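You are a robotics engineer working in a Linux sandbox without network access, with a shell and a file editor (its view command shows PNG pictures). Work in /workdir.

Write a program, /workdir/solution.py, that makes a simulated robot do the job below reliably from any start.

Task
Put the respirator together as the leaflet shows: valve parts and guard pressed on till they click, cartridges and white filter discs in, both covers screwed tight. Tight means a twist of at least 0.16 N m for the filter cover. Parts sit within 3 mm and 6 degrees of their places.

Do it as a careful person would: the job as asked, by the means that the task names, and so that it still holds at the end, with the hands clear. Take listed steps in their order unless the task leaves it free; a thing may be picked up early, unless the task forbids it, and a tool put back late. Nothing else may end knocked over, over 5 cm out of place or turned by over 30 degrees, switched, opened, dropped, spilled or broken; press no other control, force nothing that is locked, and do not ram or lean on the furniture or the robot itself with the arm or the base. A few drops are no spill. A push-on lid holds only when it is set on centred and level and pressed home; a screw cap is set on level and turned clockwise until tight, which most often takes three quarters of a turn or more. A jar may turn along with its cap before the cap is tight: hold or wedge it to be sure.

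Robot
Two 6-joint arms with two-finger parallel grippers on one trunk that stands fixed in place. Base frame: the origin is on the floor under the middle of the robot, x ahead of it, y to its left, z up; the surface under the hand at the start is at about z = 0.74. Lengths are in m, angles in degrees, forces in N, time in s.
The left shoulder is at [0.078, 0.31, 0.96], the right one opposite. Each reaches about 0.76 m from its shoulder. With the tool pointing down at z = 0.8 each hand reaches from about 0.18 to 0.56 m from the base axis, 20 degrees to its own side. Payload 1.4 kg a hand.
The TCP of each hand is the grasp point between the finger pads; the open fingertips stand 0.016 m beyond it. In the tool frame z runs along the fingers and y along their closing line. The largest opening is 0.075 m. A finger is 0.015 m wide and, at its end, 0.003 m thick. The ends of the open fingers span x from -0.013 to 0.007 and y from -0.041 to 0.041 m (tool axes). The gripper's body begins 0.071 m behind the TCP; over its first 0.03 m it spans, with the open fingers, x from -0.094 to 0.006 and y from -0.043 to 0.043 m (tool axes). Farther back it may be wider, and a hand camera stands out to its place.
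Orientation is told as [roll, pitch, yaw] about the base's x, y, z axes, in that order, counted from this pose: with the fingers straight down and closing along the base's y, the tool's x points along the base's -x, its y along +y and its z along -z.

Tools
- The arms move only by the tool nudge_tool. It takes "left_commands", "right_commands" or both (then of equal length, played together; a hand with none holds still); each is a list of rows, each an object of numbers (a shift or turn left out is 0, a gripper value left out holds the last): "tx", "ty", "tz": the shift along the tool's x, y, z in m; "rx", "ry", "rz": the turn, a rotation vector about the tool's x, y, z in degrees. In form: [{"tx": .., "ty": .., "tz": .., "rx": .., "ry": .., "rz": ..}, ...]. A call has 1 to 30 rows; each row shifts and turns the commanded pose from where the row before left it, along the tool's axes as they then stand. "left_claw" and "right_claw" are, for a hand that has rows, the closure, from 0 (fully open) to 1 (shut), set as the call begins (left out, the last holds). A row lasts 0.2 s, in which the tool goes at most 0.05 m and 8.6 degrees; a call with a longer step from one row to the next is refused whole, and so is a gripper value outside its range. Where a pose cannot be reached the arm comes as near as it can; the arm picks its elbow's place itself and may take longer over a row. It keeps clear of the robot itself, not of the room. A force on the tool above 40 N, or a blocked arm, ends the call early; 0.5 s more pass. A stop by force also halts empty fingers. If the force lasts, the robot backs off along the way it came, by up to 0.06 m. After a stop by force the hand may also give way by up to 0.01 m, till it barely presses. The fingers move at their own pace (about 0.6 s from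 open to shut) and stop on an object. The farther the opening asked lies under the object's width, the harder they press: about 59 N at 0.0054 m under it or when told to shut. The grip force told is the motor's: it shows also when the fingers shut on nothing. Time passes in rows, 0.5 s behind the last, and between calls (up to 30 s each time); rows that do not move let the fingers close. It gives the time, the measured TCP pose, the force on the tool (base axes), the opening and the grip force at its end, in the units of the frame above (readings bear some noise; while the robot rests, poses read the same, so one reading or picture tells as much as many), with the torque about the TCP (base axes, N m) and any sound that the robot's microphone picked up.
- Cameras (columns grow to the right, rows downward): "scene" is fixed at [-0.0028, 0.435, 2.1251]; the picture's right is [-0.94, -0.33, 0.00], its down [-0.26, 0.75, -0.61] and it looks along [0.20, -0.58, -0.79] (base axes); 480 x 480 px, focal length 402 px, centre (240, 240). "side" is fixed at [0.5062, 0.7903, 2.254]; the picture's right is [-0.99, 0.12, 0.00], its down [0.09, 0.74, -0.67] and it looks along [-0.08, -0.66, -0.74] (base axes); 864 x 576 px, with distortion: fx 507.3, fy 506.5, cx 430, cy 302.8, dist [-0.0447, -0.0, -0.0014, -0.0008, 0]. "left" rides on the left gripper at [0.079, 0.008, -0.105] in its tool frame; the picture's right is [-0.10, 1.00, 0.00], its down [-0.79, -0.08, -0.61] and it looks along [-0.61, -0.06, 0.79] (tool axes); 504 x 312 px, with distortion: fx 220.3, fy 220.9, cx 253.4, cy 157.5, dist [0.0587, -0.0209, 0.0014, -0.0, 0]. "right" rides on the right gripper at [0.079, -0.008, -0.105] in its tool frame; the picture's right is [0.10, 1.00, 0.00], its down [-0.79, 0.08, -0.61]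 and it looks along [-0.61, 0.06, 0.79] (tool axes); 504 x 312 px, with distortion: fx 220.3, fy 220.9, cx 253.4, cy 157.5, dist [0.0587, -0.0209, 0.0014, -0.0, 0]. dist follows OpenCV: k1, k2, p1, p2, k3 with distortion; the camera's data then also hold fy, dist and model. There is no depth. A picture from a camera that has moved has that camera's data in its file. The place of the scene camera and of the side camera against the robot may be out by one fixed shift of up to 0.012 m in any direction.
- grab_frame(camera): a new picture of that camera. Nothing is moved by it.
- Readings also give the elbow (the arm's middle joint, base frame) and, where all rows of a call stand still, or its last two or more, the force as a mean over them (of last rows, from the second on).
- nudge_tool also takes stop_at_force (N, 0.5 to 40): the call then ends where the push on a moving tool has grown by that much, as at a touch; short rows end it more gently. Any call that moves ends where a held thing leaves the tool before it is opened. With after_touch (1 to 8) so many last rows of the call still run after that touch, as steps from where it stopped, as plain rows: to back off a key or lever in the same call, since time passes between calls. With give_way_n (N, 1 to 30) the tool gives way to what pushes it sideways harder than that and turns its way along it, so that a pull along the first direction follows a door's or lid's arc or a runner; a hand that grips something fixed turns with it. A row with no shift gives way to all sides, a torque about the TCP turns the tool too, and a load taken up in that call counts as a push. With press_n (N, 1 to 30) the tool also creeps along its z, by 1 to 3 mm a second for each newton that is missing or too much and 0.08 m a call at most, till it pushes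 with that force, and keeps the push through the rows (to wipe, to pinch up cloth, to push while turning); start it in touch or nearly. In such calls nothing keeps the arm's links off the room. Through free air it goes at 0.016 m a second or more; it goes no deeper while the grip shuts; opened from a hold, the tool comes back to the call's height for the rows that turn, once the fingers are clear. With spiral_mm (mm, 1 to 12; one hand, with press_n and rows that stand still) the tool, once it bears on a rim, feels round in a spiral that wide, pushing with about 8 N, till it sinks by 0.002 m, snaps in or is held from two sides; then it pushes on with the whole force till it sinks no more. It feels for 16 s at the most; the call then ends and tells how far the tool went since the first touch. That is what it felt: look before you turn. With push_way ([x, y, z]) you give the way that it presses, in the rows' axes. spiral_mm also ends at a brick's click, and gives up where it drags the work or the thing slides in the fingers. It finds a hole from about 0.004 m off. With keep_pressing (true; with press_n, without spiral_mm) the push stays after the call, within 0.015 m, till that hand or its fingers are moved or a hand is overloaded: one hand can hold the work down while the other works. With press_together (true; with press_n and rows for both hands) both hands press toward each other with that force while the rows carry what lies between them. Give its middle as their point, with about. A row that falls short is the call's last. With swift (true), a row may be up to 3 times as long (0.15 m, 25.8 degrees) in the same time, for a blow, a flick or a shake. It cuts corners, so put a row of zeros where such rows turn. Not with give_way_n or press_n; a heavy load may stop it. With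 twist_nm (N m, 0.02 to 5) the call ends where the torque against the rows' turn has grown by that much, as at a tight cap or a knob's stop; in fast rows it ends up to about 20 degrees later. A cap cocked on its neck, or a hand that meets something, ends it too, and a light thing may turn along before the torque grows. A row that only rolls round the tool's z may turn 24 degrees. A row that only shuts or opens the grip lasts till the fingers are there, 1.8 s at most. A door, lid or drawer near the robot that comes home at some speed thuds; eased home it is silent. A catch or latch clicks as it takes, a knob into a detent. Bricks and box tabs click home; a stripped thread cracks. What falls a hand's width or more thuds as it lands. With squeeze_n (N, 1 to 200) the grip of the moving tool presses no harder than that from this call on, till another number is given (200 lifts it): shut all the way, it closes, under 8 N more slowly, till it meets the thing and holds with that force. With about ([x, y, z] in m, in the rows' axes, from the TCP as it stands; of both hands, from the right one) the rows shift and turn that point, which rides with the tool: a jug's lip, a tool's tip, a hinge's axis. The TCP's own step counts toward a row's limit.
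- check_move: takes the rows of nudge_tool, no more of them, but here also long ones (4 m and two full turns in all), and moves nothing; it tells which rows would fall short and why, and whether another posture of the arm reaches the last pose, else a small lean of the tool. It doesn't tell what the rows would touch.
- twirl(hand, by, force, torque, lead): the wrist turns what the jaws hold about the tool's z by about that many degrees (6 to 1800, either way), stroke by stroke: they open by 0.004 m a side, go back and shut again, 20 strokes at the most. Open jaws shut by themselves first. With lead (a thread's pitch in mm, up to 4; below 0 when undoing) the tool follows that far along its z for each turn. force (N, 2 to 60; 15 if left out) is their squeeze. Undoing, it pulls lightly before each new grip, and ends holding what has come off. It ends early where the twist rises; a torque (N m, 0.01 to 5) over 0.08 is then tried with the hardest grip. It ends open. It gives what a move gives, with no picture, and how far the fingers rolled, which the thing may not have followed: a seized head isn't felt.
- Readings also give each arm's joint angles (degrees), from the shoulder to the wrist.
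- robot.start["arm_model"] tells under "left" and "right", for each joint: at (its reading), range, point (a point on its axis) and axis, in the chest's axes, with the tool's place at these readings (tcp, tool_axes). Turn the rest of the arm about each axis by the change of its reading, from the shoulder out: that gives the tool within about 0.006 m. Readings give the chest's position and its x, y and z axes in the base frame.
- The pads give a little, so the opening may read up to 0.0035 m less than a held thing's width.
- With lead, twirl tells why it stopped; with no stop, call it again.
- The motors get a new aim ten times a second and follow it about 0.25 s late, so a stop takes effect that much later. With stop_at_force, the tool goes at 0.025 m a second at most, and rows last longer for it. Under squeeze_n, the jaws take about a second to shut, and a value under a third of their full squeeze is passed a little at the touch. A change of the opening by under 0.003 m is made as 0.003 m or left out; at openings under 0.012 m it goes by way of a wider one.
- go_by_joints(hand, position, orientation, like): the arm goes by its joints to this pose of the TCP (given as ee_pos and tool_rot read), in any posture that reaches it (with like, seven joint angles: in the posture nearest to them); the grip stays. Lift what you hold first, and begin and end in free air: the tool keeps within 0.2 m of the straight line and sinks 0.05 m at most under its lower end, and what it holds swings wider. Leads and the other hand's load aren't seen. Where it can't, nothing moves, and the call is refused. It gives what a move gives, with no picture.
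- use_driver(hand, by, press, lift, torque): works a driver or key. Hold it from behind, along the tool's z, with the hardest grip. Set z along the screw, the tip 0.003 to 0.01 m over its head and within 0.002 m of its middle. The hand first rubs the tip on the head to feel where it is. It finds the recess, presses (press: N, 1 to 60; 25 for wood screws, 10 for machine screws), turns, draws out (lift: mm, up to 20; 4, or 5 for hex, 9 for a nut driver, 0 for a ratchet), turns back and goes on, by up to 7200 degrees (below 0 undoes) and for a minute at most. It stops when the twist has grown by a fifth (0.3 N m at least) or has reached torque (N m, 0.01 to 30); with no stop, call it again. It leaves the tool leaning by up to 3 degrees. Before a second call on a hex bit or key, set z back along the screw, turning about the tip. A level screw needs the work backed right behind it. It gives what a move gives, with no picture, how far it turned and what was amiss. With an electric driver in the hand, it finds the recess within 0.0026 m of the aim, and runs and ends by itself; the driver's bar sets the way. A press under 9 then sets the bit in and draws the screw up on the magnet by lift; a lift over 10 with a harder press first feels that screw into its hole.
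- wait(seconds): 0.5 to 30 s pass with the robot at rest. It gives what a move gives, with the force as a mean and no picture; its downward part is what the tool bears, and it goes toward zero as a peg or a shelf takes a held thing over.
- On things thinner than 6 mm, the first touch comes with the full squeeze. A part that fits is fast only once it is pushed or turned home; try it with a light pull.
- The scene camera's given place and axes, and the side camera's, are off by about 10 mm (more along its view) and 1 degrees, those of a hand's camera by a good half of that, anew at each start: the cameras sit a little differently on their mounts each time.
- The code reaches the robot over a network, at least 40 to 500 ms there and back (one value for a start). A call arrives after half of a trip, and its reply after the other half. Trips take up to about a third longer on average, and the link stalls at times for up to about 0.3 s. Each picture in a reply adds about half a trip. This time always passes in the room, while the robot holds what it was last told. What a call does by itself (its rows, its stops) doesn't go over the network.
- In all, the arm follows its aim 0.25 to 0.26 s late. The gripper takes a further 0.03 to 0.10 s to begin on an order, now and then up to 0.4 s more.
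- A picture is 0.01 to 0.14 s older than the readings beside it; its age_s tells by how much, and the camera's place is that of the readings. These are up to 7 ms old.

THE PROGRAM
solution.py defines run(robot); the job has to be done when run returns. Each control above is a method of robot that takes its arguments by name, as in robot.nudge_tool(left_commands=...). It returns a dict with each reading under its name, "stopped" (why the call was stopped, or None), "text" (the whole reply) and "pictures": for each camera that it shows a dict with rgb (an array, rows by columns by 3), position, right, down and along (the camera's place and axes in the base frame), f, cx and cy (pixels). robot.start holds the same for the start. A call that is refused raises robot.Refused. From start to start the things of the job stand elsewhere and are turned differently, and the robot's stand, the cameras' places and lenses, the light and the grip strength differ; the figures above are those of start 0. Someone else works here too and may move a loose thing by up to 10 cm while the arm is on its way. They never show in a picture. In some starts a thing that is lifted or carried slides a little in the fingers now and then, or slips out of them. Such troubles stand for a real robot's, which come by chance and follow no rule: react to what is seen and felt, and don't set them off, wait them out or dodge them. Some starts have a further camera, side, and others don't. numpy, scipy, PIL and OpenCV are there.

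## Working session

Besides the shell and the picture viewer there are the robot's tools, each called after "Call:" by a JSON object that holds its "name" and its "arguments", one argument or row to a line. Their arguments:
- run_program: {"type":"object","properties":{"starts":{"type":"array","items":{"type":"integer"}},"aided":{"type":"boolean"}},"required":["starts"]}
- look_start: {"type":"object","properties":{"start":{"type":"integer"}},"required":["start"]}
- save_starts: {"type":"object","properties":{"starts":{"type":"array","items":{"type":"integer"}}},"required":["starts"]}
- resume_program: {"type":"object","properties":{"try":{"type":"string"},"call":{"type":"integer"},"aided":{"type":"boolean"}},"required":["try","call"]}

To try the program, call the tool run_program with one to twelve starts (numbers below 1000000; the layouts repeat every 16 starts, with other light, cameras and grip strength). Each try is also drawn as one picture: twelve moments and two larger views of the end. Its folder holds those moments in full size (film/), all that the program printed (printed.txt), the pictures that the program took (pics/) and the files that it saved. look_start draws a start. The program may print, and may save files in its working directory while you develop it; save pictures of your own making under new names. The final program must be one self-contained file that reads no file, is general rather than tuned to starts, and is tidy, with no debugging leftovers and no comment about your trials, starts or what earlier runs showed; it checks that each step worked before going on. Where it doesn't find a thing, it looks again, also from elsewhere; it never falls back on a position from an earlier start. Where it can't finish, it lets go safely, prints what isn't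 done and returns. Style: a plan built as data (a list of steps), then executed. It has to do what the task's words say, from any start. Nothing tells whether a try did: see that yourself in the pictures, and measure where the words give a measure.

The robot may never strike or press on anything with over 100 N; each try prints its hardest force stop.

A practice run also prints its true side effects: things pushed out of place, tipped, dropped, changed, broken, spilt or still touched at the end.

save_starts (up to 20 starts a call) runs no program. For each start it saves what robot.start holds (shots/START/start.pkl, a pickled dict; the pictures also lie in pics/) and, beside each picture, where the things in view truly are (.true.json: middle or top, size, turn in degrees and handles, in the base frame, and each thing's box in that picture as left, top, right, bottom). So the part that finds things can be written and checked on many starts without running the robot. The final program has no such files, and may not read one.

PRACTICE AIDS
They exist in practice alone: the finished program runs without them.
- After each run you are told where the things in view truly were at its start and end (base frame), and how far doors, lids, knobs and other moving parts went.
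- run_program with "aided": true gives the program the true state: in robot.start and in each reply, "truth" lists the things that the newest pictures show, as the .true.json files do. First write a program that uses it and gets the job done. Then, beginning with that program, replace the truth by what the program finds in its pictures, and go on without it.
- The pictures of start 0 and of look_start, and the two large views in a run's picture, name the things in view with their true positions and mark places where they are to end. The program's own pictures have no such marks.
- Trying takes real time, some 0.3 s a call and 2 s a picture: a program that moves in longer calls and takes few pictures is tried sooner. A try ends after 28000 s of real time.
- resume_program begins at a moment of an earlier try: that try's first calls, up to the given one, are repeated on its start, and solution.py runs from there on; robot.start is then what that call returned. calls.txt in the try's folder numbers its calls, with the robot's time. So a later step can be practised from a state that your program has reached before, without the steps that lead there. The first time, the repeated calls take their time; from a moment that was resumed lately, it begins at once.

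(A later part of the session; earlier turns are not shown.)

```bash
cd /workdir; cat src/i_job.py
```

```text
# ---------------------------------------------------------------- handling the parts

CREEP = doubt(0.4, 0.4)                         # how a held part may shift between two looks
SLIDE = doubt((1, 1, 0.15), (0.2, 0.2, 1))      # how the facepiece may slide when it is touched
PRESS_FORCES = (9, 14, 19, 24, 28, 32, 35, 38)
TIGHT_TWIST = 0.3                               # N m, well over the 0.16 asked for
TIGHT_HEIGHT = 69.5                             # mm, of the foot of a cover that is screwed home


def watch(scene, arm, *parts):
    """Looks whether these parts are still about where they were thought to be."""
    if arm.held:
        arm.held.loosen(CREEP)
    shown = scene.look(arm)
    for part in parts:
        if shown[part] is False:
            share, before = scene.view.shares[part], scene.belief.snapshot()
            part.loosen(doubt(3, 8) if part is arm.held else doubt((4, 4, 0.3), (0.3, 0.3, 5)))
            if not scene.view.measure(part, least=np.clip(share + 0.15, 0.55, 0.72)):
                scene.belief.restore(before)
                if share < (0.3 if part is arm.held else 0.4):
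                    raise Trouble(f"the {NAMES[part.kind]} has moved")
            part.missed = 0


def close_on(arm, how):
    arm.send(still=9, opening=0, squeeze_n=how.squeeze)
    if not 0.35 * how.width < arm.tool.opening / MM < how.width + 4:
        raise Trouble("the grip missed")


def take(scene, grip):
    """Comes down round a part, grips it and lifts it."""
    arm, part, how = grip.arm, grip.part, grip.how
    clear = how.top - how.low
    scene.park(scene.arms[OTHER[arm.hand]])
    arm.release = min((how.width + 2 * how.gap) * MM, FULL_OPENING)
    arm.travel(grip_pose(grip), opening=arm.release)
    watch(scene, arm, part)
    for up, pace in ((clear + 35, 1), (clear + 7, 0.3)):
        arm.line(grip_pose(grip, up), pace=pace)
        watch(scene, arm, part)
    arm.trim(grip_pose(grip, clear + 4), TIP, 0.8 * MM, 3 * MM)
    watch(scene, arm, part)
    for up in np.linspace(clear + 4, 0, int((clear + 4) / 8) + 2)[1:]:
        arm.trim(grip_pose(grip, up), TIP, MM, (3 if up else 1.2) * MM, tries=3 if up else 6)
    watch(scene, arm, part)
    if norm(arm.miss(grip_pose(grip), TIP)) > 3.5 * MM:
        raise Trouble("the fingers do not get round the " + NAMES[part.kind])
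    close_on(arm, how)
    part.hand_to(arm.tool)
    part.loosen(doubt((0.7, 1.5, 0.7), 3 if how.width < 35 else 1))
    arm.held, part.site = part, None
    watch(scene, arm, part)
    arm.rise(arm.tool.pose.t[2] + 0.055, pace=0.4)
    watch(scene, arm, part)


def let_go(scene, arm, opening, onto):
    arm.relax()
    part, arm.held, arm.release = arm.held, None, opening
    part.hand_to(onto)
    arm.send(still=5, opening=opening)


def put_down(scene, arm, pose, z=HOVER_Z):
    """Sets the held part down on the board, with the hand at this pose."""
    part = arm.held
    arm.travel(pose, z, pace=0.6)
    watch(scene, arm, part)
    arm.line(pose.shifted(12 * MM * UP), pace=0.5)
    watch(scene, arm, part)
    for up in (5, 0, -3):
        arm.trim(pose.shifted(up * MM * UP), TIP, 1.5 * MM, tries=3)
    let_go(scene, arm, arm.release, None)
    part.loosen(doubt(3, 12 if abs(part.pose.R[2, 2]) < 0.99 else 4))
    scene.level(part, BOARD_Z)
    arm.rise()
    watch(scene, arm, part)


def make_handy(scene, sites):
    """Moves the facepiece to where the arms reach these sites with ease."""
    for _ in range(3):
        shift = choose_shift(scene, sites)
        if not shift:
            return
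        grip, goal = shift
        scene.face.home = scene.face.pose
        take(scene, grip)
        put_down(scene, grip.arm, goal @ scene.face.local.inv(), grip.arm.tool.pose.t[2])


def place_on(scene, part, site):
    """How far a part is off the axis of a site, and the height of its foot, in mm."""
    off = (part.against(scene.face)[0].t - SITES[site]) / MM
    return norm(off[:2]), off[2]


def lower_in(scene, arm, site):
    """Brings the held part over a site and lowers it until it rests there."""
    part, face = arm.held, scene.face
    how = HANDLING[part.kind]

    def at(z, aside=(0, 0)):
        return holding(arm, part.local, face.pose(SITES[site] + np.r_[aside, z] * MM))

    arm.travel(at(how.above))
    watch(scene, arm, face, part)
    for up, pace in ((20, 1), (6, 0.25)):
        arm.line(at(how.above + up), pace=pace)
        watch(scene, arm, face, part)
    for aside in [(0, 0), (0, 0), *(1.3 * COMPASS[::4]), *(2.3 * COMPASS[2::4])]:
        for _ in range(4):
            arm.trim(at(how.above, aside), part.local.t, over=2.5 * MM)
            watch(scene, arm, face, part)
            if norm(arm.miss(at(how.above, aside), part.local.t)[:2]) < 0.7 * MM:
                break
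        for z in np.linspace(how.above, how.seated, int((how.above - how.seated) / 4.5) + 2)[1:]:
            miss = arm.trim(at(z, aside), part.local.t, 0.7 * MM, (2 if z > how.seated else 1) * MM, tries=3)
            face.loosen(SLIDE)
            watch(scene, arm, face, part)
            if miss[2] < -3 * MM:
                break
        if part.kind == "white":
            return
        arm.send([arm.pushing(arm.tool.q, part.local.t, -force * UP) for force in (2, 4, 5)], still=3)
        face.loosen(SLIDE)
        watch(scene, arm, face, part)
        if place_on(scene, part, site)[1] < how.seated + how.leeway:
            return
        arm.relax()
    raise Trouble(f"the {NAMES[part.kind]} does not go into its place")


def press_home(scene, arm, site):
    """Pushes harder and harder until it clicks. The push slants toward the facepiece's middle, lest it tip."""
    part, clicks = arm.held, scene.clicks
    if HANDLING[part.kind].squeeze < 20:
        arm.send(still=5, opening=0, squeeze_n=20)
    q, start = arm.tool.q, arm.tool.pose.t
    way = -UP - 0.2 * scene.face.pose.R @ SITES[site] / norm(SITES[site]) * (site in CUPS)
    force = 5
    for more in PRESS_FORCES:
        stop = arm.send([arm.pushing(q, part.local.t, way * each) for each in np.linspace(force, more, 4)[1:]],
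                        still=3, may_stop=True)
        force = more * (not stop)
        if stop or scene.clicks > clicks or norm(arm.tool.pose.t - start) > 0.025:
            break
    if force:
        arm.send([arm.pushing(q, part.local.t, way * each) for each in np.linspace(force, 0, 6)[1:]], still=2, may_stop=True)
    scene.face.loosen(3 * SLIDE)
    if scene.clicks == clicks:
        raise Trouble(f"the {NAMES[part.kind]} did not click")


def sweep(arm, start, centre, angle, push=0, **options):
    """Turns the hand from a pose about the upright through a point, pushing down with so many N."""
    q, lag, commands = arm.tool.q, 0, []
    for part in np.linspace(0, angle, int(abs(angle) / (5 * DEG)) + 2)[1:]:
        turn = rot(UP * part)
        before, q = q, arm.tool.joints_for(Pose(centre + turn @ (start.t - centre), turn @ start.R))[0]
        lag = np.clip(lag + 2 * (q - before), -JOINT_LAG, JOINT_LAG)
        commands.append(arm.pushing(q + lag, TIP, -push * UP))
    return arm.send(commands, still=3, **options)


def catch_thread(scene, arm, site):
    """The first little turn, after which the cover stays on."""
    sweep(arm, arm.tool.pose, arm.held.pose.t, -18 * DEG, push=4)
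    scene.face.loosen(doubt((3, 3, 0.15), (0.2, 0.2, 6)))


def fit(scene, step):
    """Fits one part of a kind, or at least brings it nearer to that."""
    free = [site for site in step.sites if all(part.kind != step.kind for part in scene.fitted(site))]
    arm = next((arm for arm in scene.arms.values() if arm.held), None)
    scene.survey([part for part in scene.parts if not part.site and not (arm and part is arm.held)])
    if not arm:
        scene.settle()
        make_handy(scene, step.sites)
        grip = choose_grip(scene, [part for part in scene.parts if part.kind == step.kind and not part.site], free)[0]
        take(scene, grip)
        arm = grip.arm
    part, how = arm.held, HANDLING[arm.held.kind]
    axis = part.local.R[:, 2]
    handy = part.kind == step.kind and -3 < np.arctan2(-axis[0], -axis[2]) / DEG < how.steepest + 5 and abs(axis[1]) < 0.2
    sites = [site for site in free if handy and serves(scene, arm, part.local, how, site) > 0]
    if not sites:
        taker = min(scene.arms.values(), key=lambda each: min(each.distance(scene.face.pose(SITES[site])) for site in free))
        return put_down(scene, arm, holding(arm, part.local, *choose_rest(scene, arm, taker)))
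    site = min(sites, key=lambda site: arm.distance(scene.face.pose(SITES[site])))
    scene.park(scene.arms[OTHER[arm.hand]])
    lower_in(scene, arm, site)
    if step.finish:
        step.finish(scene, arm, site)
    let_go(scene, arm, min((how.width + 10) * MM, FULL_OPENING), scene.face)
    upright = turn_onto(part.local.R[:, 2], UP) @ part.local.R
    part.restart(Pose(SITES[site] + UP * how.seated * MM, upright), doubt(1, 1), scene.face)
    part.site = site
    watch(scene, arm, scene.face)
    arm.rise()
    watch(scene, arm, scene.face, part)
    part.firm = part.kind != "cover"


def leave_fork(scene, holder):
    """Draws a hand that lies low and flat back before it rises."""
    pose = holder.tool.pose
    if pose.R[2, 2] > -0.75 and pose.t[2] < HOVER_Z - 0.03 and not holder.held:
        back = -pose.R[:, 2] * [1, 1, 0]
        holder.send([Pose(0.05 * back / norm(back) + 0.015 * UP) @ holder.command], pace=0.3, may_stop=True)


def tighten(scene, step):
    """Screws a cover on, stroke by stroke, while the other hand keeps the facepiece from turning along."""
    face, how = scene.face, HANDLING["cover"]
    cover = next(part for part in scene.parts if part.kind == "cover" and part.site and not part.firm)
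    scene.survey([part for part in scene.parts if not part.site])
    strokes = choose_strokes(scene, cover.site)
    arm, holder = strokes.arm, strokes.holder

    def ready(up=0):
        return at_site(scene, cover.site, TURNING_Z + up * MM, strokes.first, strokes.lean)

    scene.park(holder)
    arm.release = holder.release = FULL_OPENING
    arm.travel(ready(), opening=FULL_OPENING)
    watch(scene, arm, face)
    holder.travel(fork_pose(scene, *strokes.fork, 70), opening=FULL_OPENING)
    for back, pace in ((70, 0.7), (50, 0.3), (25, 0.2), (0, 0.2)):
        watch(scene, holder, face)
        holder.line(fork_pose(scene, *strokes.fork, back), pace=pace)
    face.loosen(SLIDE)
    watch(scene, arm, face)
    arm.line(ready(24), pace=0.5)
    watch(scene, arm, face)
    for up in (21, 14, 7):
        arm.trim(ready(up), TIP, 0.8 * MM, 3 * MM, tries=4)
    for _ in range(int(950 * DEG / (strokes.first - strokes.last))):
        arm.trim(ready(), TIP, 1.2 * MM, 2.5 * MM, tries=4)
        close_on(arm, how)
        stop = sweep(arm, arm.tool.pose, arm.tool.pose(TIP), strokes.last - strokes.first, push=4,
                     twist_nm=TIGHT_TWIST, may_stop=True)
        arm.relax()
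        arm.send(still=4, opening=FULL_OPENING)
        face.loosen(doubt((6, 6, 0.15), (0.2, 0.2, 8)) if stop else doubt((2, 2, 0.15), (0.2, 0.2, 3)))
        cover.loosen(doubt((0, 0, 0.5), 0))
        watch(scene, arm, face, cover)
        if stop:
            break
        heading = np.arctan2(-arm.tool.pose.R[1, 0], -arm.tool.pose.R[0, 0])
        back = (strokes.first - heading + np.pi / 2) % (2 * np.pi) - np.pi / 2
        sweep(arm, at_site(scene, cover.site, TURNING_Z, heading, strokes.lean), ready()(TIP), back)
        face.loosen(SLIDE)
        watch(scene, arm, face)
    if "torque" not in str(stop) or place_on(scene, cover, cover.site)[1] > TIGHT_HEIGHT + 2:
        raise Trouble("the cover does not screw on as it should")
    cover.restart(Pose(SITES[cover.site] + UP * TIGHT_HEIGHT * MM), doubt(0, 0), face)
    cover.firm = True
    arm.rise()
    leave_fork(scene, holder)
    scene.park(holder)


def recover(scene):
    """Brings both hands into free air, holding only what they still have."""
    for arm in sorted(scene.arms.values(), key=lambda arm: arm.tool.pose.R[2, 2]):
        part = arm.held
        if part and arm.tool.opening < 0.3 * HANDLING[part.kind].width * MM:
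            part.hand_to(None)
            arm.held, part.seen = None, 0
        if not arm.held and arm.tool.pose.t[2] < HOVER_Z - 0.012:
            arm.send(still=5, opening=arm.release, may_stop=True)
        leave_fork(scene, arm)
        arm.rise()


# ---------------------------------------------------------------- the job

def find(scene, step):
    scene.board, scene.ground = find_furniture(scene.survey([scene.face], least=2 * len(LOOKOUTS)))


def done(scene, step):
    if step.skill is find:
        return scene.board is not None
    fitted = [part for part in scene.parts if part.kind == step.kind and part.site]
    return sum(part.firm or step.skill is fit for part in fitted) >= step.count


Step = namedtuple("Step", "text skill kind sites count finish", defaults=(None,) * 4)
PLAN = [
    Step("find the facepiece and the parts", find),
    Step("press the valve seat into the small port", fit, "seat", PORT, 1, press_home),
    Step("press the orange disc onto the seat's pin", fit, "orange", PORT, 1, press_home),
    Step("press the guard on", fit, "guard", PORT, 1, press_home),
    Step("press a blue disc onto the pin in one cup", fit, "blue", CUPS, 1, press_home),
    Step("press a blue disc onto the pin in the other cup", fit, "blue", CUPS, 2, press_home),
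    Step("put one cartridge in", fit, "cartridge", CUPS, 1),
    Step("put the other cartridge in", fit, "cartridge", CUPS, 2),
    Step("lay a white disc on one cartridge", fit, "white", CUPS, 1),
    Step("lay a white disc on the other cartridge", fit, "white", CUPS, 2),
    Step("set one cover on", fit, "cover", CUPS, 1, catch_thread),
    Step("screw that cover tight", tighten, "cover", CUPS, 1),
    Step("set the other cover on", fit, "cover", CUPS, 2, catch_thread),
    Step("screw that cover tight too", tighten, "cover", CUPS, 2),
]
TRIES = 8


def run(robot):
    scene, tries = Scene(robot), dict.fromkeys(PLAN, 0)
    while True:
        step = next((step for step in PLAN if not done(scene, step)), None)
        if step is None or tries[step] == TRIES:
            break
        tries[step] += 1
        try:
            step.skill(scene, step)
        except (Trouble, robot.Refused) as trouble:
            print(f"{step.text}: {trouble}")
            recover(scene)
    for arm in scene.arms.values():
        scene.park(arm)
    left = [step.text for step in PLAN if not done(scene, step)]
    print("Not done: " + "; ".join(left) if left else "The respirator is put together.")
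```

```bash
cd /workdir; cat src/a_geom.py src/b_shapes.py
```

```text
"""Puts the respirator together as its leaflet shows.

The hand cameras find the parts by colour and pattern and measure them by fitting
their outlines. One Kalman filter holds the parts' poses together with the errors of
the arms and cameras, so each picture also tells where the fingers truly are.
The job is the list PLAN at the end of this file; run() works through it.
"""
from collections import namedtuple
from itertools import product

import cv2
import numpy as np
from scipy.ndimage import gaussian_filter1d
from scipy.spatial import cKDTree
from scipy.spatial.transform import Rotation

MM = 0.001
DEG = np.pi / 180
UP = np.array([0.0, 0.0, 1.0])
HANDS = ("left", "right")
SIDE = {"left": 1, "right": -1}
OTHER = {"left": "right", "right": "left"}


# ---------------------------------------------------------------- poses

def norm(v):
    return float(np.linalg.norm(v))


def skew(v):
    return np.array([[0, -v[2], v[1]], [v[2], 0, -v[0]], [-v[1], v[0], 0]])


def rot(v):
    """The rotation matrix of a rotation vector."""
    angle = norm(v)
    if angle < 1e-12:
        return np.eye(3)
    k = skew(np.asarray(v) / angle)
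    return np.eye(3) + np.sin(angle) * k + (1 - np.cos(angle)) * k @ k


def rotvec(matrix):
    return Rotation.from_matrix(matrix).as_rotvec()


def turn_onto(a, b):
    """The least rotation that takes the unit vector a to the unit vector b."""
    axis = np.cross(a, b)
    return rot(axis / max(norm(axis), 1e-12) * np.arctan2(norm(axis), a @ b))


class Pose:
    """A rigid motion: a rotation R, then a shift t."""

    def __init__(self, t=(0, 0, 0), R=None):
        self.t = np.array(t, float)
        self.R = np.eye(3) if R is None else R

    def __matmul__(self, other):
        return Pose(self.t + self.R @ other.t, self.R @ other.R)

    def __call__(self, points):
        return np.asarray(points) @ self.R.T + self.t

    def inv(self):
        return Pose(-self.R.T @ self.t, self.R.T)

    def shifted(self, shift):
        return Pose(self.t + shift, self.R)

    def nudged(self, step):
        """Shifted by step[:3] and turned about its own origin by step[3:]."""
        return Pose(self.t + step[:3], rot(step[3:]) @ self.R)

    def step_to(self, other):
        return np.r_[other.t - self.t, rotvec(other.R @ self.R.T)]


POINTING_DOWN = np.diag([-1.0, 1.0, -1.0])


def tool_axes(heading, lean):
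    """Fingers down, leaning by 'lean' toward the compass direction 'heading'."""
    return rot(UP * heading) @ rot([0, -lean, 0]) @ POINTING_DOWN


# ---------------------------------------------------------------- the arms' geometry

JOINT_ZERO = np.array([0, 0, 90, 0, 90, 0]) * DEG
JOINT_LOW = np.array([-148, -88, 2, -88, 2, -118]) * DEG
JOINT_HIGH = np.array([173, 118, 175, 88, 178, 118]) * DEG
JOINT_POINTS = np.array([[0.06, 0, 0], [0.08, 0, 0], [0.08, 0, 0.264],
                         [0.325, 0, 0.324], [0.399, 0, 0.324], [0.4343, 0, 0.324]])
TCP_AT_ZERO = Pose([0.5653, 0, 0.28], np.array([[0.0, 0, 1], [0, 1, 0], [-1, 0, 0]]))
UPPER_ARM = 0.264
FOREARM = np.hypot(0.245, 0.06)
FOREARM_SLANT = np.arctan2(0.06, 0.245)


def arm_base(hand):
    return np.array([0, 0.3 * SIDE[hand], 0.96])


def forward(hand, q):
    """The tool's pose, its Jacobian and the joints' places at the joint angles q."""
    s = SIDE[hand]
    axes = np.array([[0, 0, -s], [0, 1, 0], [0, 1, 0], [0, 1, 0], [0, 0, s], [-s, 0, 0]], float)
    link = Pose(arm_base(hand))
    points, ways = [], []
    for point, axis, angle in zip(JOINT_POINTS, axes, q - JOINT_ZERO):
        points.append(link(point))
        ways.append(link.R @ axis)
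        turn = rot(axis * angle)
        link = link @ Pose(point - turn @ point, turn)
    tool = link @ TCP_AT_ZERO
    points, ways = np.array(points), np.array(ways)
    return tool, np.vstack([np.cross(ways, tool.t - points).T, ways.T]), points


def inverse(hand, tool):
    """The joint angles (elbow up) for a tool pose, and how much stretch the arm has left."""
    s = SIDE[hand]
    flange = tool @ TCP_AT_ZERO.inv()
    wrist = flange(JOINT_POINTS[4]) - arm_base(hand) - JOINT_POINTS[0]
    azimuth = np.arctan2(wrist[1], wrist[0])
    axes = rot(-UP * azimuth) @ flange.R
    pitch = np.arctan2(-axes[2, 0], axes[0, 0])
    swing = np.arcsin(np.clip(axes[1, 0], -1, 1))
    roll = np.arctan2(-axes[1, 2], axes[1, 1])
    out = np.hypot(wrist[0], wrist[1]) - 0.02 - 0.074 * np.cos(pitch)
    up = wrist[2] + 0.074 * np.sin(pitch)
    span = np.hypot(out, up)
    bend = np.arccos(np.clip((span ** 2 - UPPER_ARM ** 2 - FOREARM ** 2) / (2 * UPPER_ARM * FOREARM), -1, 1))
    shoulder = np.arctan2(out, up) - np.arctan2(FOREARM * np.sin(bend), UPPER_ARM + FOREARM * np.cos(bend))
    elbow = bend - np.pi / 2 + FOREARM_SLANT
    q = np.array([-s * azimuth, shoulder, elbow, pitch - shoulder - elbow, s * swing, -s * roll])
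    return q + JOINT_ZERO, UPPER_ARM + FOREARM - span


def read_pose(reply, hand):
    turn = Rotation.from_euler("xyz", reply[hand + "_tool_rot"], degrees=True).as_matrix()
    return Pose(reply[hand + "_ee_pos"], turn @ POINTING_DOWN)



# ---------------------------------------------------------------- the things' shapes

TABLE_Z, BOARD_Z, STAND_Z = 0.740, 0.748, 0.7565
BOARD_HALF = np.array([0.15, 0.33])
BOARD_STANDS = (((-0.095, 0.075), 0.021), ((-0.05, 0.265), 0.02), ((-0.05, -0.265), 0.02))   # places and radii
LEAFLET_LEAN = 34 * DEG
BODY_FRONT, BODY_TOP = 0.155, 0.835

# Each stuff with the mix of red, green and blue that falls off at its border.
# Where two stuffs meet, the one listed first tells what to look for.
DARK = (-0.33, -0.33, -0.33)
STUFFS = {"b": (-1, 0, 1),        # blue
          "o": (1, -1, 0),        # orange
          "t": (-1, 0.5, 0.5),    # teal
          "r": DARK,              # the cartridge's rings and the seat's holes
          "c": (0.6, -0.5, -0.6),  # the cartridge's brown band
          "w": (-0.3, 0, 1),      # white
          "n": DARK,              # inside the facepiece's tubes
          "k": DARK,              # black
          "m": (-0.45, 0, 0.8),   # metal
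          "d": (-1, 0, 0.5),      # the facepiece's grey dome
          "x": (0, 0, 0)}         # anything else
ELSE = len(STUFFS) - 1
CONTRAST = np.array(list(STUFFS.values()), np.float32)


class Lathe:
    """A turned solid. Its profile lists (radius, height) in mm, with a stuff for each stretch;
    'rims' are the corners and 'walls' the stretches that show as outlines; 'fine' rims show only from near."""

    def __init__(self, profile, stuffs, rims=(), walls=(), at=(0, 0, 0), stretch=1.0, fine=()):
        self.profile = np.array(profile, float) * MM
        self.stuffs = np.array([list(STUFFS).index(s) for s in stuffs])
        self.rims, self.walls, self.fine = list(rims), walls, list(fine)
        self.at = np.array(at, float) * MM
        self.scale = np.array([1, stretch, 1])
        self.r0, self.z0 = self.profile[:-1].T
        run, rise = np.diff(self.profile, axis=0).T
        self.rise = np.where(rise == 0, 1e-6, rise)
        self.slope = run / self.rise

    def hit(self, eye, rays):
        """How far along each ray it is met first, and the stuff there."""
        c, d = (eye - self.at) / self.scale, rays / self.scale
        radius, growth = self.r0 + self.slope * (c[2] - self.z0), self.slope * d[:, 2:]
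        a = (d[:, :2] ** 2).sum(1, keepdims=True) - growth ** 2
        b = d[:, :2] @ c[:2, None] - radius * growth
        with np.errstate(all="ignore"):
            root = np.sqrt(b ** 2 - a * (c[:2] @ c[:2] - radius ** 2))
            t = np.stack([(-b - root) / a, (root - b) / a])
            share = (c[2] + t * d[:, 2:] - self.z0) / self.rise
            t = np.where((t > 0) & (share >= 0) & (share <= 1), t, np.inf).min(0)
        return t.min(1), self.stuffs[t.argmin(1)]

    def outline(self, eye, spacing):
        """Points on its rims and silhouettes as seen from the eye, with their tangents."""
        points, tangents = [np.zeros((0, 3))], [np.zeros((0, 3))]
        near = spacing < 5 * MM * np.sqrt(abs(eye[2]) / norm(eye))
        for radius, z in self.profile[self.rims + self.fine if near else self.rims]:
            a = np.linspace(0, 2 * np.pi, int(np.clip(2 * np.pi * radius / spacing, 10, 72)), False)
            points.append(np.c_[radius * np.cos(a), radius * np.sin(a), z + 0 * a])
            tangents.append(np.c_[-np.sin(a), np.cos(a), 0 * a])
        c = eye - self.at
        for i in self.walls:
            cosine = (self.r0[i] + self.slope[i] * (c[2] - self.z0[i])) / max(np.hypot(c[0], c[1]), 1e-6)
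            count = int(np.clip(abs(self.rise[i]) / spacing, 1, 12))
            up = (np.arange(count) + 0.5) / count * self.rise[i]
            for side in (1, -1) if abs(cosine) < 1 else ():
                a = np.arctan2(c[1], c[0]) + side * np.arccos(cosine)
                along = np.array([self.slope[i] * np.cos(a), self.slope[i] * np.sin(a), 1])
                points.append([self.r0[i] * np.cos(a), self.r0[i] * np.sin(a), self.z0[i]] + np.outer(up, along))
                tangents.append(np.tile(along, (count, 1)))
        return np.vstack(points) + self.at, np.vstack(tangents)


def valve_disc(radius, stuff):
    return [Lathe([(0, 12), (6.3, 12), (6.3, 0.8), (radius, 0.8), (radius, 0), (0, 0)], stuff * 5, [1, 3], [1])]


def drum(radius, low, high, stuffs):
    return [Lathe([(0, high), (radius, high), (radius, low), (0, low)], stuffs, [1, 2], [1])]


def mound(radius, height, at, stretch):
    a = np.array([90, 60, 35, 15, 0]) * DEG
    profile = np.c_[radius * np.cos(a), height * np.sin(a)].tolist() + [(radius, -at[2])]
    return Lathe(profile, "ddddd", at=at, stretch=stretch)


CUP_AT = [np.array([48.0, 10.1, 76.4]), np.array([-48.0, 10.1, 76.4])]
PORT_AT = np.array([0, -51.6, 55.5])
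PORT, CUPS = ("port",), ("first cup", "second cup")
SITES = {site: at * [MM, MM, 0] for site, at in zip(PORT + CUPS, [PORT_AT] + CUP_AT)}
RUBBER, KNOB = ("orange", "blue"), 12.6 * MM
RING_RADII = (5, 10, 15, 20, 24.4)
SHAPES = {
    "facepiece": [Lathe([(0, -26), (29.7, -26), (29.7, 0), (31.1, 0), (31.1, -26.2), (22, -34), (22, -60)],
                        "nnkkkk", [2, 3, 4], [3], at) for at in CUP_AT]
    + [Lathe([(0, -7), (12.4, -7), (12.4, 0), (16.2, 0), (16.2, -6.2), (19.5, -6.2), (19.5, -45)],
             "nnkkkk", [2, 3, 5], [3, 5], PORT_AT),
       mound(56.4, 35.3, (0, -15.5, 12.3), 0.93), mound(38.4, 56.8, (0, 15.8, 0.4), 1.42)],
    "seat": [Lathe([(0, 22), (2.7, 22), (2.7, 14), (14.6, 14), (14.6, 5), (11.5, 5), (11.5, 0), (0, 0)], "w" * 7, [3, 4, 6], [3, 5])]
    + [Lathe([(0, 14.05), (2.8, 14.05)], "r", [1], at=(8.8 * np.cos(a), 8.8 * np.sin(a), 0)) for a in np.arange(6) * 60 * DEG],
    "orange": valve_disc(13.3, "o"),
    "guard": drum(19.6, 0, 32.6, "kkk"),
    "blue": valve_disc(15.7, "b"),
    "cartridge": [Lathe([(0, 26)] + [(r + d, 26) for r in RING_RADII for d in (-1, 1)] + [(28.4, 26), (28.6, 23), (28.6, 3), (28.6, 0), (0, 0)],
                        "mr" * 5 + "mmcmx", range(11, 14), [12], fine=range(3, 11))],
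    "white": drum(28.1, 0, 2.8, "www"),
    "cover": [Lathe([(0, 31.9), (25.2, 31.9), (34.6, 31.9), (34.6, 0), (31.5, 0)], "xttt", [1, 2, 3], [2])],
}
RADIUS = {"facepiece": 0.085, "seat": 0.015, "orange": 0.0135, "guard": 0.02, "blue": 0.016,
          "cartridge": 0.029, "white": 0.0285, "cover": 0.035}
HEIGHT = {"facepiece": 0.078, "seat": 0.022, "orange": 0.012, "guard": 0.034, "blue": 0.012,
          "cartridge": 0.026, "white": 0.006, "cover": 0.033}
# Discs that cover the facepiece seen from above: centre and radius in mm, and whether it stands on them.
FOOTPRINT = [((0, -13, 0), 56, True), ((0, 35, 0), 36, True), (PORT_AT, 20, False)] + [(at, 35, False) for at in CUP_AT]
NAMES = {"facepiece": "facepiece", "seat": "valve seat", "orange": "orange valve disc", "guard": "valve guard",
         "blue": "blue valve disc", "cartridge": "cartridge", "white": "white filter disc", "cover": "filter cover"}

# The right hand's two fingers in mm, with y counted outward from the finger's inner face:
# the edges that its camera sees, and the other corners.
FINGER_EDGES = np.array([
    [[-30.14, 0.25, -13.63], [-7.53, -0.04, 13.23], [3.88, 0.17, 14.04], [5.58, 2.04, 13.04],
     [4.61, 7.58, -13.64], [4.44, 19.8, -42.6]],
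    [[-26.88, 0.38, -10.78], [-6.53, -0.04, 13.73], [5.0, 0.05, 14.33], [5.84, 1.87, 13.45],
     [6.6, 6.54, -14.96], [7.72, 17.55, -43.87]]])
FINGER_BACK = np.array([[-59, 0, -47], [-59, 10, -47], [6, 0, -66], [6, 24, -66], [6, 22, -48], [-59, 0, -66]])


def finger_points(hand, which, opening, corners):
    """Corners of a finger in the tool's frame."""
    points = np.array(corners) * MM + [0, opening / 2, 0]
    return points * [1, (1 - 2 * which) * SIDE[hand], 1]


def box(low, high):
    return np.array([[x, y, z] for x in (low[0], high[0]) for y in (low[1], high[1]) for z in (low[2], high[2])]) * MM


def hand_hulls(hand, opening):
    """Convex lumps that make up a hand, in the tool's frame: fingers, carriage, rail, motor and camera."""
    lumps = []
    for which, edges in enumerate(FINGER_EDGES):
        lumps.append(finger_points(hand, which, opening, np.vstack([edges[:5], [[6, 0, -14]]])))
        lumps.append(finger_points(hand, which, opening, np.vstack([edges[[0, 4, 5]], [[6, 0, -14]], FINGER_BACK])))
    half = opening / 2 / MM + 26
    return lumps + [box((-88, -half, -75), (6, half, -47)), box((-94, -43, -101), (6, 43, -66)),
                    box((-74, -30, -170), (-14, 30, -101)), box((66, -24, -133), (101, 24, -100))]


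def filled(lump, steps=5):
    """Points all over a convex lump."""
    i, j = np.triu_indices(len(lump), 1)
    shares = np.arange(1, steps)[:, None, None] / steps
    return np.vstack([lump, (lump[i] * shares + lump[j] * (1 - shares)).reshape(-1, 3)])
```

```bash
cd /workdir; cat src/c_filter.py src/d_sight.py
```

```text
# ---------------------------------------------------------------- what is known, and how well

JOINT_PLAY = np.array([0.15, 0, 0, 0, 0.08, 0.06]) * DEG
JOINT_DOUBT = np.array([1.5, 3, 3, 3, 1.5, 4]) * DEG


def doubt(shift_mm, turn_deg):
    """Six standard deviations; each argument is one number or three."""
    return np.r_[np.ones(3) * shift_mm * MM, np.ones(3) * turn_deg * DEG]


DRIFT = doubt(1.2, 0.2)


def camera_mount(hand):
    s = -SIDE[hand]
    axes = np.array([[0.098 * s, 0.995, 0], [-0.787, 0.077 * s, -0.612], [-0.609, 0.060 * s, 0.791]])
    return Pose([0.079, -0.008 * s, -0.105], Rotation.from_matrix(axes.T).as_matrix())


def carried(jacobian, offset):
    """The Jacobian of a frame that rides at this offset on another."""
    return np.vstack([jacobian[:3] - skew(offset) @ jacobian[3:], jacobian[3:]])


def turned(R, jacobian):
    return np.vstack([R @ jacobian[:3], R @ jacobian[3:]])


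class Frame:
    """Something whose pose against its parent (None: the base) is estimated."""

    def __init__(self, belief, pose, sigmas, parent=None):
        self.belief, self.local, self.parent = belief, pose, parent
        self.slot = belief.enrol(self, sigmas)

    def correct(self, step):
        self.local = self.local.nudged(step)

    @property
    def pose(self):
        return self.parent.pose @ self.local if self.parent else self.local

    def locate(self):
        """Its pose in the base frame, and how that changes with the filter's state."""
        base, jacobian = self.parent.locate() if self.parent else (Pose(), self.belief.blank())
        pose = base @ self.local
        jacobian = carried(jacobian, pose.t - base.t)
        jacobian[:, self.slot] += turned(base.R, np.eye(6))
        return pose, jacobian

    def against(self, frame):
        """The same in another frame's axes."""
        pose, jacobian = self.locate()
        if frame is None:
            return pose, jacobian
        base, other = frame.locate()
        return base.inv() @ pose, turned(base.R.T, jacobian - carried(other, pose.t - base.t))

    def spread(self, frame=None):
        jacobian = self.against(frame)[1]
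        return jacobian @ self.belief.cov @ jacobian.T

    def hand_to(self, parent):
        """From now on it rides on another parent."""
        self.local, jacobian = self.against(parent)
        self.parent = parent
        change = np.eye(len(self.belief.cov))
        change[self.slot] = jacobian
        self.belief.cov = change @ self.belief.cov @ change.T

    def loosen(self, sigmas):
        """It may have moved by about this much along its parent's axes."""
        self.belief.cov[self.slot, self.slot] += np.diag(sigmas ** 2)

    def restart(self, pose, sigmas, parent=None):
        self.local, self.parent = pose, parent
        self.belief.cov[self.slot, :] = self.belief.cov[:, self.slot] = 0
        self.loosen(sigmas)


class Tool(Frame):
    """Where a hand truly is: its joints' readings, their offsets, their play and a slow drift."""

    def __init__(self, belief, hand, q):
        self.belief, self.hand, self.parent = belief, hand, None
        self.slot = belief.enrol(self, np.r_[JOINT_DOUBT, DRIFT])
        self.q, self.play, self.error = q, np.zeros(6), np.zeros(12)
        self.opening = 0.075
        self.camera = Frame(belief, camera_mount(hand), doubt(5, 0.6), self)

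    def correct(self, step):
        self.error = self.error + step

    @property
    def pose(self):
        return forward(self.hand, self.q + self.error[:6] - self.play)[0].nudged(self.error[6:])

    def locate(self):
        pose, by_joint, _ = forward(self.hand, self.q + self.error[:6] - self.play)
        jacobian = self.belief.blank()
        jacobian[:, self.slot] = np.hstack([by_joint, np.eye(6)])
        return pose.nudged(self.error[6:]), jacobian

    def loosen(self, sigmas):
        self.belief.cov[self.slot, self.slot] += np.diag(np.r_[np.zeros(6), sigmas ** 2])

    def moved_to(self, q):
        kept = np.exp(-norm(q - self.q) / 0.8)
        self.play = np.clip(self.play + q - self.q, -JOINT_PLAY, JOINT_PLAY)
        self.q = q
        drift = slice(self.slot.start + 6, self.slot.stop)
        self.error[6:] *= kept
        self.belief.cov[drift, :] *= kept
        self.belief.cov[:, drift] *= kept
        self.loosen(DRIFT * np.sqrt(1 - kept ** 2))

    def joints_for(self, pose):
        """What the joints read when the hand is truly at this pose, and the stretch left."""
        q, stretch = inverse(self.hand, pose.nudged(-self.error[6:]))
        return q - self.error[:6] + self.play, stretch


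class Part(Frame):
    """A part of the respirator; its frame lies in the middle of its foot."""

    def __init__(self, belief, kind):
        super().__init__(belief, Pose(), np.zeros(6))
        self.kind = kind
        self.seen = 0       # in how many pictures since it was found; 0 while its place is unknown
        self.missed = 0     # in how many pictures in a row it should have shown, and did not
        self.site = None    # where on the facepiece it has been fitted
        self.firm = False   # whether it is done with, and counts as a piece of the facepiece

    @property
    def middle(self):
        return self.pose(UP * HEIGHT[self.kind] / 2)

    @property
    def squash(self):
        """The matrix by which the fingers flatten it."""
        if self.kind not in RUBBER or not isinstance(self.parent, Tool):
            return np.eye(3)
        closing = self.local.R[1]
        return np.eye(3) - np.clip(1 - self.parent.opening / KNOB, 0, 0.8) * np.outer(closing, closing)


class Belief:
    """An extended Kalman filter over all frames."""

    def __init__(self):
        self.cov = np.zeros((0, 0))
        self.frames = []

    @property
    def parts(self):
        """The parts whose places are known."""
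        return [frame for frame in self.frames if isinstance(frame, Part) and frame.seen]

    def snapshot(self):
        return self.cov.copy(), [dict(vars(frame)) for frame in self.frames]

    def restore(self, snapshot):
        self.cov = snapshot[0]
        for frame, state in zip(self.frames, snapshot[1]):
            vars(frame).update(state)

    def blank(self):
        return np.zeros((6, len(self.cov)))

    def enrol(self, frame, sigmas):
        slot = slice(len(self.cov), len(self.cov) + len(sigmas))
        self.cov = np.pad(self.cov, (0, len(sigmas)))
        self.cov[slot, slot] = np.diag(sigmas ** 2)
        self.frames.append(frame)
        return slot

    def observe(self, thing, frame, pose, rows, values=0.0):
        """Takes in that rows @ (the step from 'pose' to the thing's pose in the frame) = values, give or take 1."""
        total = np.zeros(len(self.cov))
        for _ in range(2):
            now, jacobian = thing.against(frame)
            H = rows @ jacobian
            gain = np.linalg.solve(H @ self.cov @ H.T + np.eye(len(H)), H @ self.cov).T
            step = gain @ (values - rows @ pose.step_to(now) + H @ total) - total
            for each in self.frames:
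                each.correct(step[each.slot])
            total += step
        rest = np.eye(len(self.cov)) - gain @ H
        self.cov = rest @ self.cov @ rest.T + gain @ gain.T

# ---------------------------------------------------------------- measuring in pictures

def sample(image, pixels, how=cv2.INTER_LINEAR):
    return cv2.remap(image, pixels.astype(np.float32), None, how, borderMode=cv2.BORDER_REPLICATE)


class View:
    """One picture of a hand camera."""

    def __init__(self, tool, picture, tools):
        self.tool, self.camera, self.belief = tool, tool.camera, tool.belief
        self.rgb = picture["rgb"].astype(np.float32)
        self.size = np.array(self.rgb.shape[1::-1])
        self.focal = np.array([picture["f"], picture.get("fy", picture["f"])])
        self.centre = np.array([picture["cx"], picture["cy"]]) - 0.5
        self.dist = np.array(picture.get("dist", np.zeros(5)), float)
        self.tools, self.q = tools, tool.q
        self.blind = np.zeros(self.rgb.shape[:2], np.uint8)
        self.shares = {}    # how much of each thing's outline was found

    @property
    def eye(self):
        """Where the camera was, by what is known of the arm now."""
        return forward(self.tool.hand, self.q + self.tool.error[:6])[0] @ self.camera.local

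    def project(self, points):
        """Pixels of points given in the camera's frame."""
        x, y = np.moveaxis(points[..., :2] / np.maximum(points[..., 2:], 0.004), -1, 0)
        k1, k2, p1, p2, k3 = self.dist
        r = np.minimum(x * x + y * y, 2.2)
        scale = 1 + r * (k1 + r * (k2 + r * k3)) + np.clip(2 * (p1 * y + p2 * x), -0.02, 0.02)
        return np.stack([x * scale + p2 * r, y * scale + p1 * r], -1) * self.focal + self.centre

    def rays(self, pixels):
        """Directions in the camera's frame."""
        rays = np.c_[(pixels - self.centre) / self.focal, np.ones(len(pixels))]
        for _ in range(4):
            rays[:, :2] += (pixels - self.project(rays)) / self.focal
        return rays

    def flow(self, pose, points):
        """Pixels of a thing's points, and how they move with a step of its pose in the camera's frame."""
        pixels = self.project(pose(points))
        moves = [self.project(pose.nudged(step * 1e-5)(points)) - pixels for step in np.eye(6)]
        return pixels, np.stack(moves, -1) * 1e5

    def mask_hands(self):
        """Blinds the picture where a hand or the other arm is in the way."""
        self.blind[:] = 0
        to_camera = self.camera.pose.inv()
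        for tool in self.tools:
            lumps = hand_hulls(tool.hand, tool.opening)
            if tool is self.tool:
                lumps = map(tool.pose, lumps[:4] + [box((-94, -62, -130), (7, 62, -60))])
            else:
                joints = forward(tool.hand, tool.q + tool.error[:6])[2]
                cube = box((-35,) * 3, (35,) * 3)
                lumps = [*map(tool.pose, lumps + [box((-10, -30, -150), (100, 30, -85))]),
                         *(np.vstack([joints[i] + cube, joints[j] + cube]) for i, j in ((1, 2), (2, 3), (3, 5)))]
            for lump in lumps:
                points = to_camera(filled(lump, 6))
                points = points[points[:, 2] > 0.008]
                if len(points) > 2:
                    cv2.fillConvexPoly(self.blind, cv2.convexHull(self.project(points).round().astype(np.int32)), 1)
        self.blind[[0, -1]] = self.blind[:, [0, -1]] = 1
        self.blind = cv2.dilate(self.blind, np.ones((7, 7), np.uint8))

    def open_at(self, pixels):
        return sample(self.blind, pixels.reshape(len(pixels), -1, 2), cv2.INTER_NEAREST).reshape(pixels.shape[:-1]) == 0

    def cast(self, rays, own=None, own_pose=None):
        """For rays in the camera's frame: how far they go, what stuff they meet and whether it is the own part's."""
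        far, stuff, mine = np.full(len(rays), np.inf), np.full(len(rays), ELSE), np.zeros(len(rays), bool)
        units = rays / np.linalg.norm(rays, axis=1, keepdims=True)
        to_camera = self.camera.pose.inv()
        for part in self.belief.parts:
            riding = part.firm and part.parent is own
            pose = own_pose if part is own else own_pose @ part.local if riding else to_camera @ part.pose
            middle = pose(UP * HEIGHT[part.kind] / 2)
            near = np.flatnonzero(middle @ middle - (units @ middle) ** 2 < RADIUS[part.kind] ** 2 * 1.2
                                  + HEIGHT[part.kind] ** 2 / 4)
            unsquash = np.linalg.inv(part.squash)
            for lathe in SHAPES[part.kind] if len(near) else ():
                t, met = lathe.hit(pose.inv().t @ unsquash, rays[near] @ pose.R @ unsquash)
                first = t < far[near]
                far[near[first]], stuff[near[first]], mine[near[first]] = t[first], met[first], part is own or riding
        return far, stuff, mine

    def normals(self, pose, points, tangents):
        along = self.project(pose(points + 1e-5 * tangents)) - self.project(pose(points))
        return along[:, ::-1] * [1, -1] / np.maximum(np.linalg.norm(along, axis=1, keepdims=True), 1e-12)

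    def outline(self, part, pose):
        """The borders of a part that should show at this pose in the camera's frame: their points,
        their normals in the picture, pointing away from the telling stuff, and that stuff."""
        spacing = 3 * max(pose.t[2], 0.08) / self.focal[0]
        points, tangents = [], []
        for piece in [part] + [each for each in self.belief.parts if each.firm and each.parent is part]:
            local = Pose() if piece is part else piece.local
            for lathe in SHAPES[piece.kind]:
                places, ways = lathe.outline(np.linalg.solve(piece.squash, (pose @ local).inv().t), spacing)
                points.append(local(places @ piece.squash))
                tangents.append(ways @ piece.squash @ local.R.T)
        points, tangents = np.vstack(points), np.vstack(tangents)
        pixels, normals = self.project(pose(points)), self.normals(pose, points, tangents)
        inside = (pose(points)[:, 2] > 0.02) & (np.abs(pixels - self.centre) < self.size / 2 + 20).all(1)
        points, pixels, normals = points[inside], pixels[inside], normals[inside]
        if not len(points):
            return points, normals, np.zeros(0, int)
        rays = np.vstack([pose(points), self.rays(pixels - 0.3 * normals), self.rays(pixels + 0.3 * normals)])
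        far, stuff, mine = (each.reshape(3, -1) for each in self.cast(rays, part, pose))
        behind = stuff[1] < stuff[2]
        shown = (far[0] > 0.992) & (stuff[1] != stuff[2]) & (mine[1] | mine[2])
        return points[shown], np.where(behind[:, None], normals, -normals)[shown], stuff[1:].min(0)[shown]

    def snap(self, pose, spread, points, normals, stuffs):
        """The step, among those that the spread allows, which lays an outline best onto the picture."""
        some = slice(None, None, 1 + len(points) // 90)
        points, normals, stuffs = points[some], normals[some], stuffs[some]
        pixels, flow = self.flow(pose, points)
        root = np.linalg.cholesky(spread + 1e-12 * np.eye(6))
        _, sizes, modes = np.linalg.svd((flow @ root).reshape(-1, 6) / np.sqrt(len(points)), full_matrices=False)
        steps, sizes = root @ modes[:4].T / sizes[:4], sizes[:4]
        best, reach = np.zeros(4), np.minimum(3.5 * sizes, 45)
        while reach.max() > 1.6:
            pitch = 1.0
            while np.prod(2 * (reach // pitch) + 1) > 2500:
                pitch *= 1.2
            grid = np.meshgrid(*[np.arange(-(r // pitch), r // pitch + 1) * pitch for r in reach])
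            tries = best + np.stack(grid, -1).reshape(-1, 4)
            places = pixels + np.einsum("nij,hj->hni", flow @ steps, tries)
            soft = cv2.GaussianBlur(self.rgb, (0, 0), 0.6 * pitch)
            aside = normals * max(1.2, 0.8 * pitch)
            fall = ((sample(soft, places - aside) - sample(soft, places + aside)) * CONTRAST[stuffs]).sum(-1)
            score = (np.tanh(fall / 20) * self.open_at(places)).mean(1) - 0.004 * ((tries / sizes) ** 2).sum(1)
            best, reach = tries[score.argmax()], np.minimum(reach, 1.5 * pitch)
        return steps @ best

    def borders(self, pixels, normals, stuffs, reach):
        """How far along each normal the nearest fitting border lies, and how strong it is."""
        offsets = np.arange(-reach - 1.5, reach + 1.6, 0.25)
        places = pixels[:, None] + offsets[:, None] * normals[:, None]
        profile = (sample(self.rgb, places, cv2.INTER_CUBIC) * CONTRAST[stuffs][:, None]).sum(-1)
        fall = -4 * gaussian_filter1d(profile, 2.5, axis=1, order=1, mode="nearest")[:, 5:-5]
        before, at, after = fall[:, :-2], fall[:, 1:-1], fall[:, 2:]
        offsets = offsets[6:-6]
        score = np.where((at > before) & (at >= after), at, 0) * np.exp(-0.5 * (offsets / reach) ** 2)
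        pick = np.arange(len(score)), score.argmax(1)
        bend = np.minimum(before[pick] - 2 * at[pick] + after[pick], -1e-6)
        found = offsets[pick[1]] + np.clip(0.125 * (before[pick] - after[pick]) / bend, -0.2, 0.2)
        return found, np.where(score[pick] > 2, at[pick], 0)

    def fit(self, thing, outline, sigmas=None, least=None):
        """Lays an outline onto the picture and tells the filter if enough of it is found: the more,
        the less sure its place was. Returns whether it was, or None where too little of it is in sight.
        With sigmas, it is sought only that far from its place; least is the share of it that must show."""
        prior = thing.against(self.camera)[0]
        if sigmas is None:
            spread = thing.spread(self.camera)
        else:
            root = turned(self.camera.pose.R.T, np.diag(sigmas))
            spread = root @ root.T
        points, normals, stuffs = outline(prior)
        if len(points) < 10 or self.open_at(self.project(prior(points))).sum() < 10:
            return None
        flow = self.flow(prior, points)[1].reshape(-1, 6)
        least = least or np.interp(np.sqrt(np.mean(np.sum(flow @ spread * flow, 1))), [1.5, 5], [0.55, 0.72])
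        step = self.snap(prior, spread, points, normals, stuffs)
        points, normals, stuffs = outline(prior.nudged(step))
        if len(points) < 10:
            return None
        certainty = np.linalg.inv(spread + 1e-12 * np.eye(6))
        for reach in (3, 2.5, 1.75, 1.5):
            pose = prior.nudged(step)
            pixels, flow = self.flow(pose, points)
            offsets, strength = self.borders(pixels, normals, stuffs, reach)
            shown = self.open_at(pixels)
            # Besides the pose, each stuff may look a little too wide, and the whole a little shifted.
            slack = np.c_[(stuffs[:, None] == np.unique(stuffs)) * 0.35, normals * 0.2]
            rows = np.c_[np.einsum("ni,nij->nj", normals, flow), slack]
            weights = shown * np.clip(strength / 12, 0, 1) ** 2 / 0.45 ** 2 / (1 + (offsets / (0.35 * reach)) ** 2)
            A, b = rows.T * weights @ rows, rows.T * weights @ offsets
            through = A[:6, 6:] @ np.linalg.inv(A[6:, 6:] + np.eye(slack.shape[1]))
            A, b = A[:6, :6] - through @ A[6:, :6], b[:6] - through @ b[6:]
            step = step + np.linalg.solve(A + certainty, b - certainty @ step)
        if shown.sum() < max(10, 0.25 * len(shown)):
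            return None
        self.shares[thing] = np.mean(((strength > 2.5) & (np.abs(offsets) < 1.1))[shown])
        if step @ certainty @ step > 45 or self.shares[thing] < least:
            return False
        sizes, ways = np.linalg.eigh(A)
        sizes = np.sqrt(np.maximum(sizes, 1e-3))
        self.belief.observe(thing, self.camera, pose, (ways * sizes).T, ways.T @ b / sizes)
        return True

    def measure(self, part, sigmas=None, least=None):
        return self.fit(part, lambda pose: self.outline(part, pose), sigmas, least)

    def measure_fingers(self):
        """The empty, open fingers tell how the camera sits on its hand."""
        tool = self.tool
        stations = np.r_[np.linspace(0.05, 0.95, 14), 1.2, 1.5, 1.8, 2.5, np.linspace(3.08, 3.9, 8), np.linspace(4.1, 4.9, 12)]
        points, tangents = [], []
        for which, edges in enumerate(FINGER_EDGES):
            corners = finger_points(tool.hand, which, tool.opening, edges)
            along = np.diff(corners, axis=0)[stations.astype(int)]
            points.append(corners[stations.astype(int)] + along * (stations % 1)[:, None])
            tangents.append(along * (1 - 2 * which) * SIDE[tool.hand])
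        points, tangents = np.vstack(points), np.vstack(tangents)
        black = np.full(len(points), list(STUFFS).index("k"))
        self.blind[:] = 0
        self.fit(tool, lambda pose: (points, self.normals(pose, points, tangents), black))
        self.mask_hands()
```

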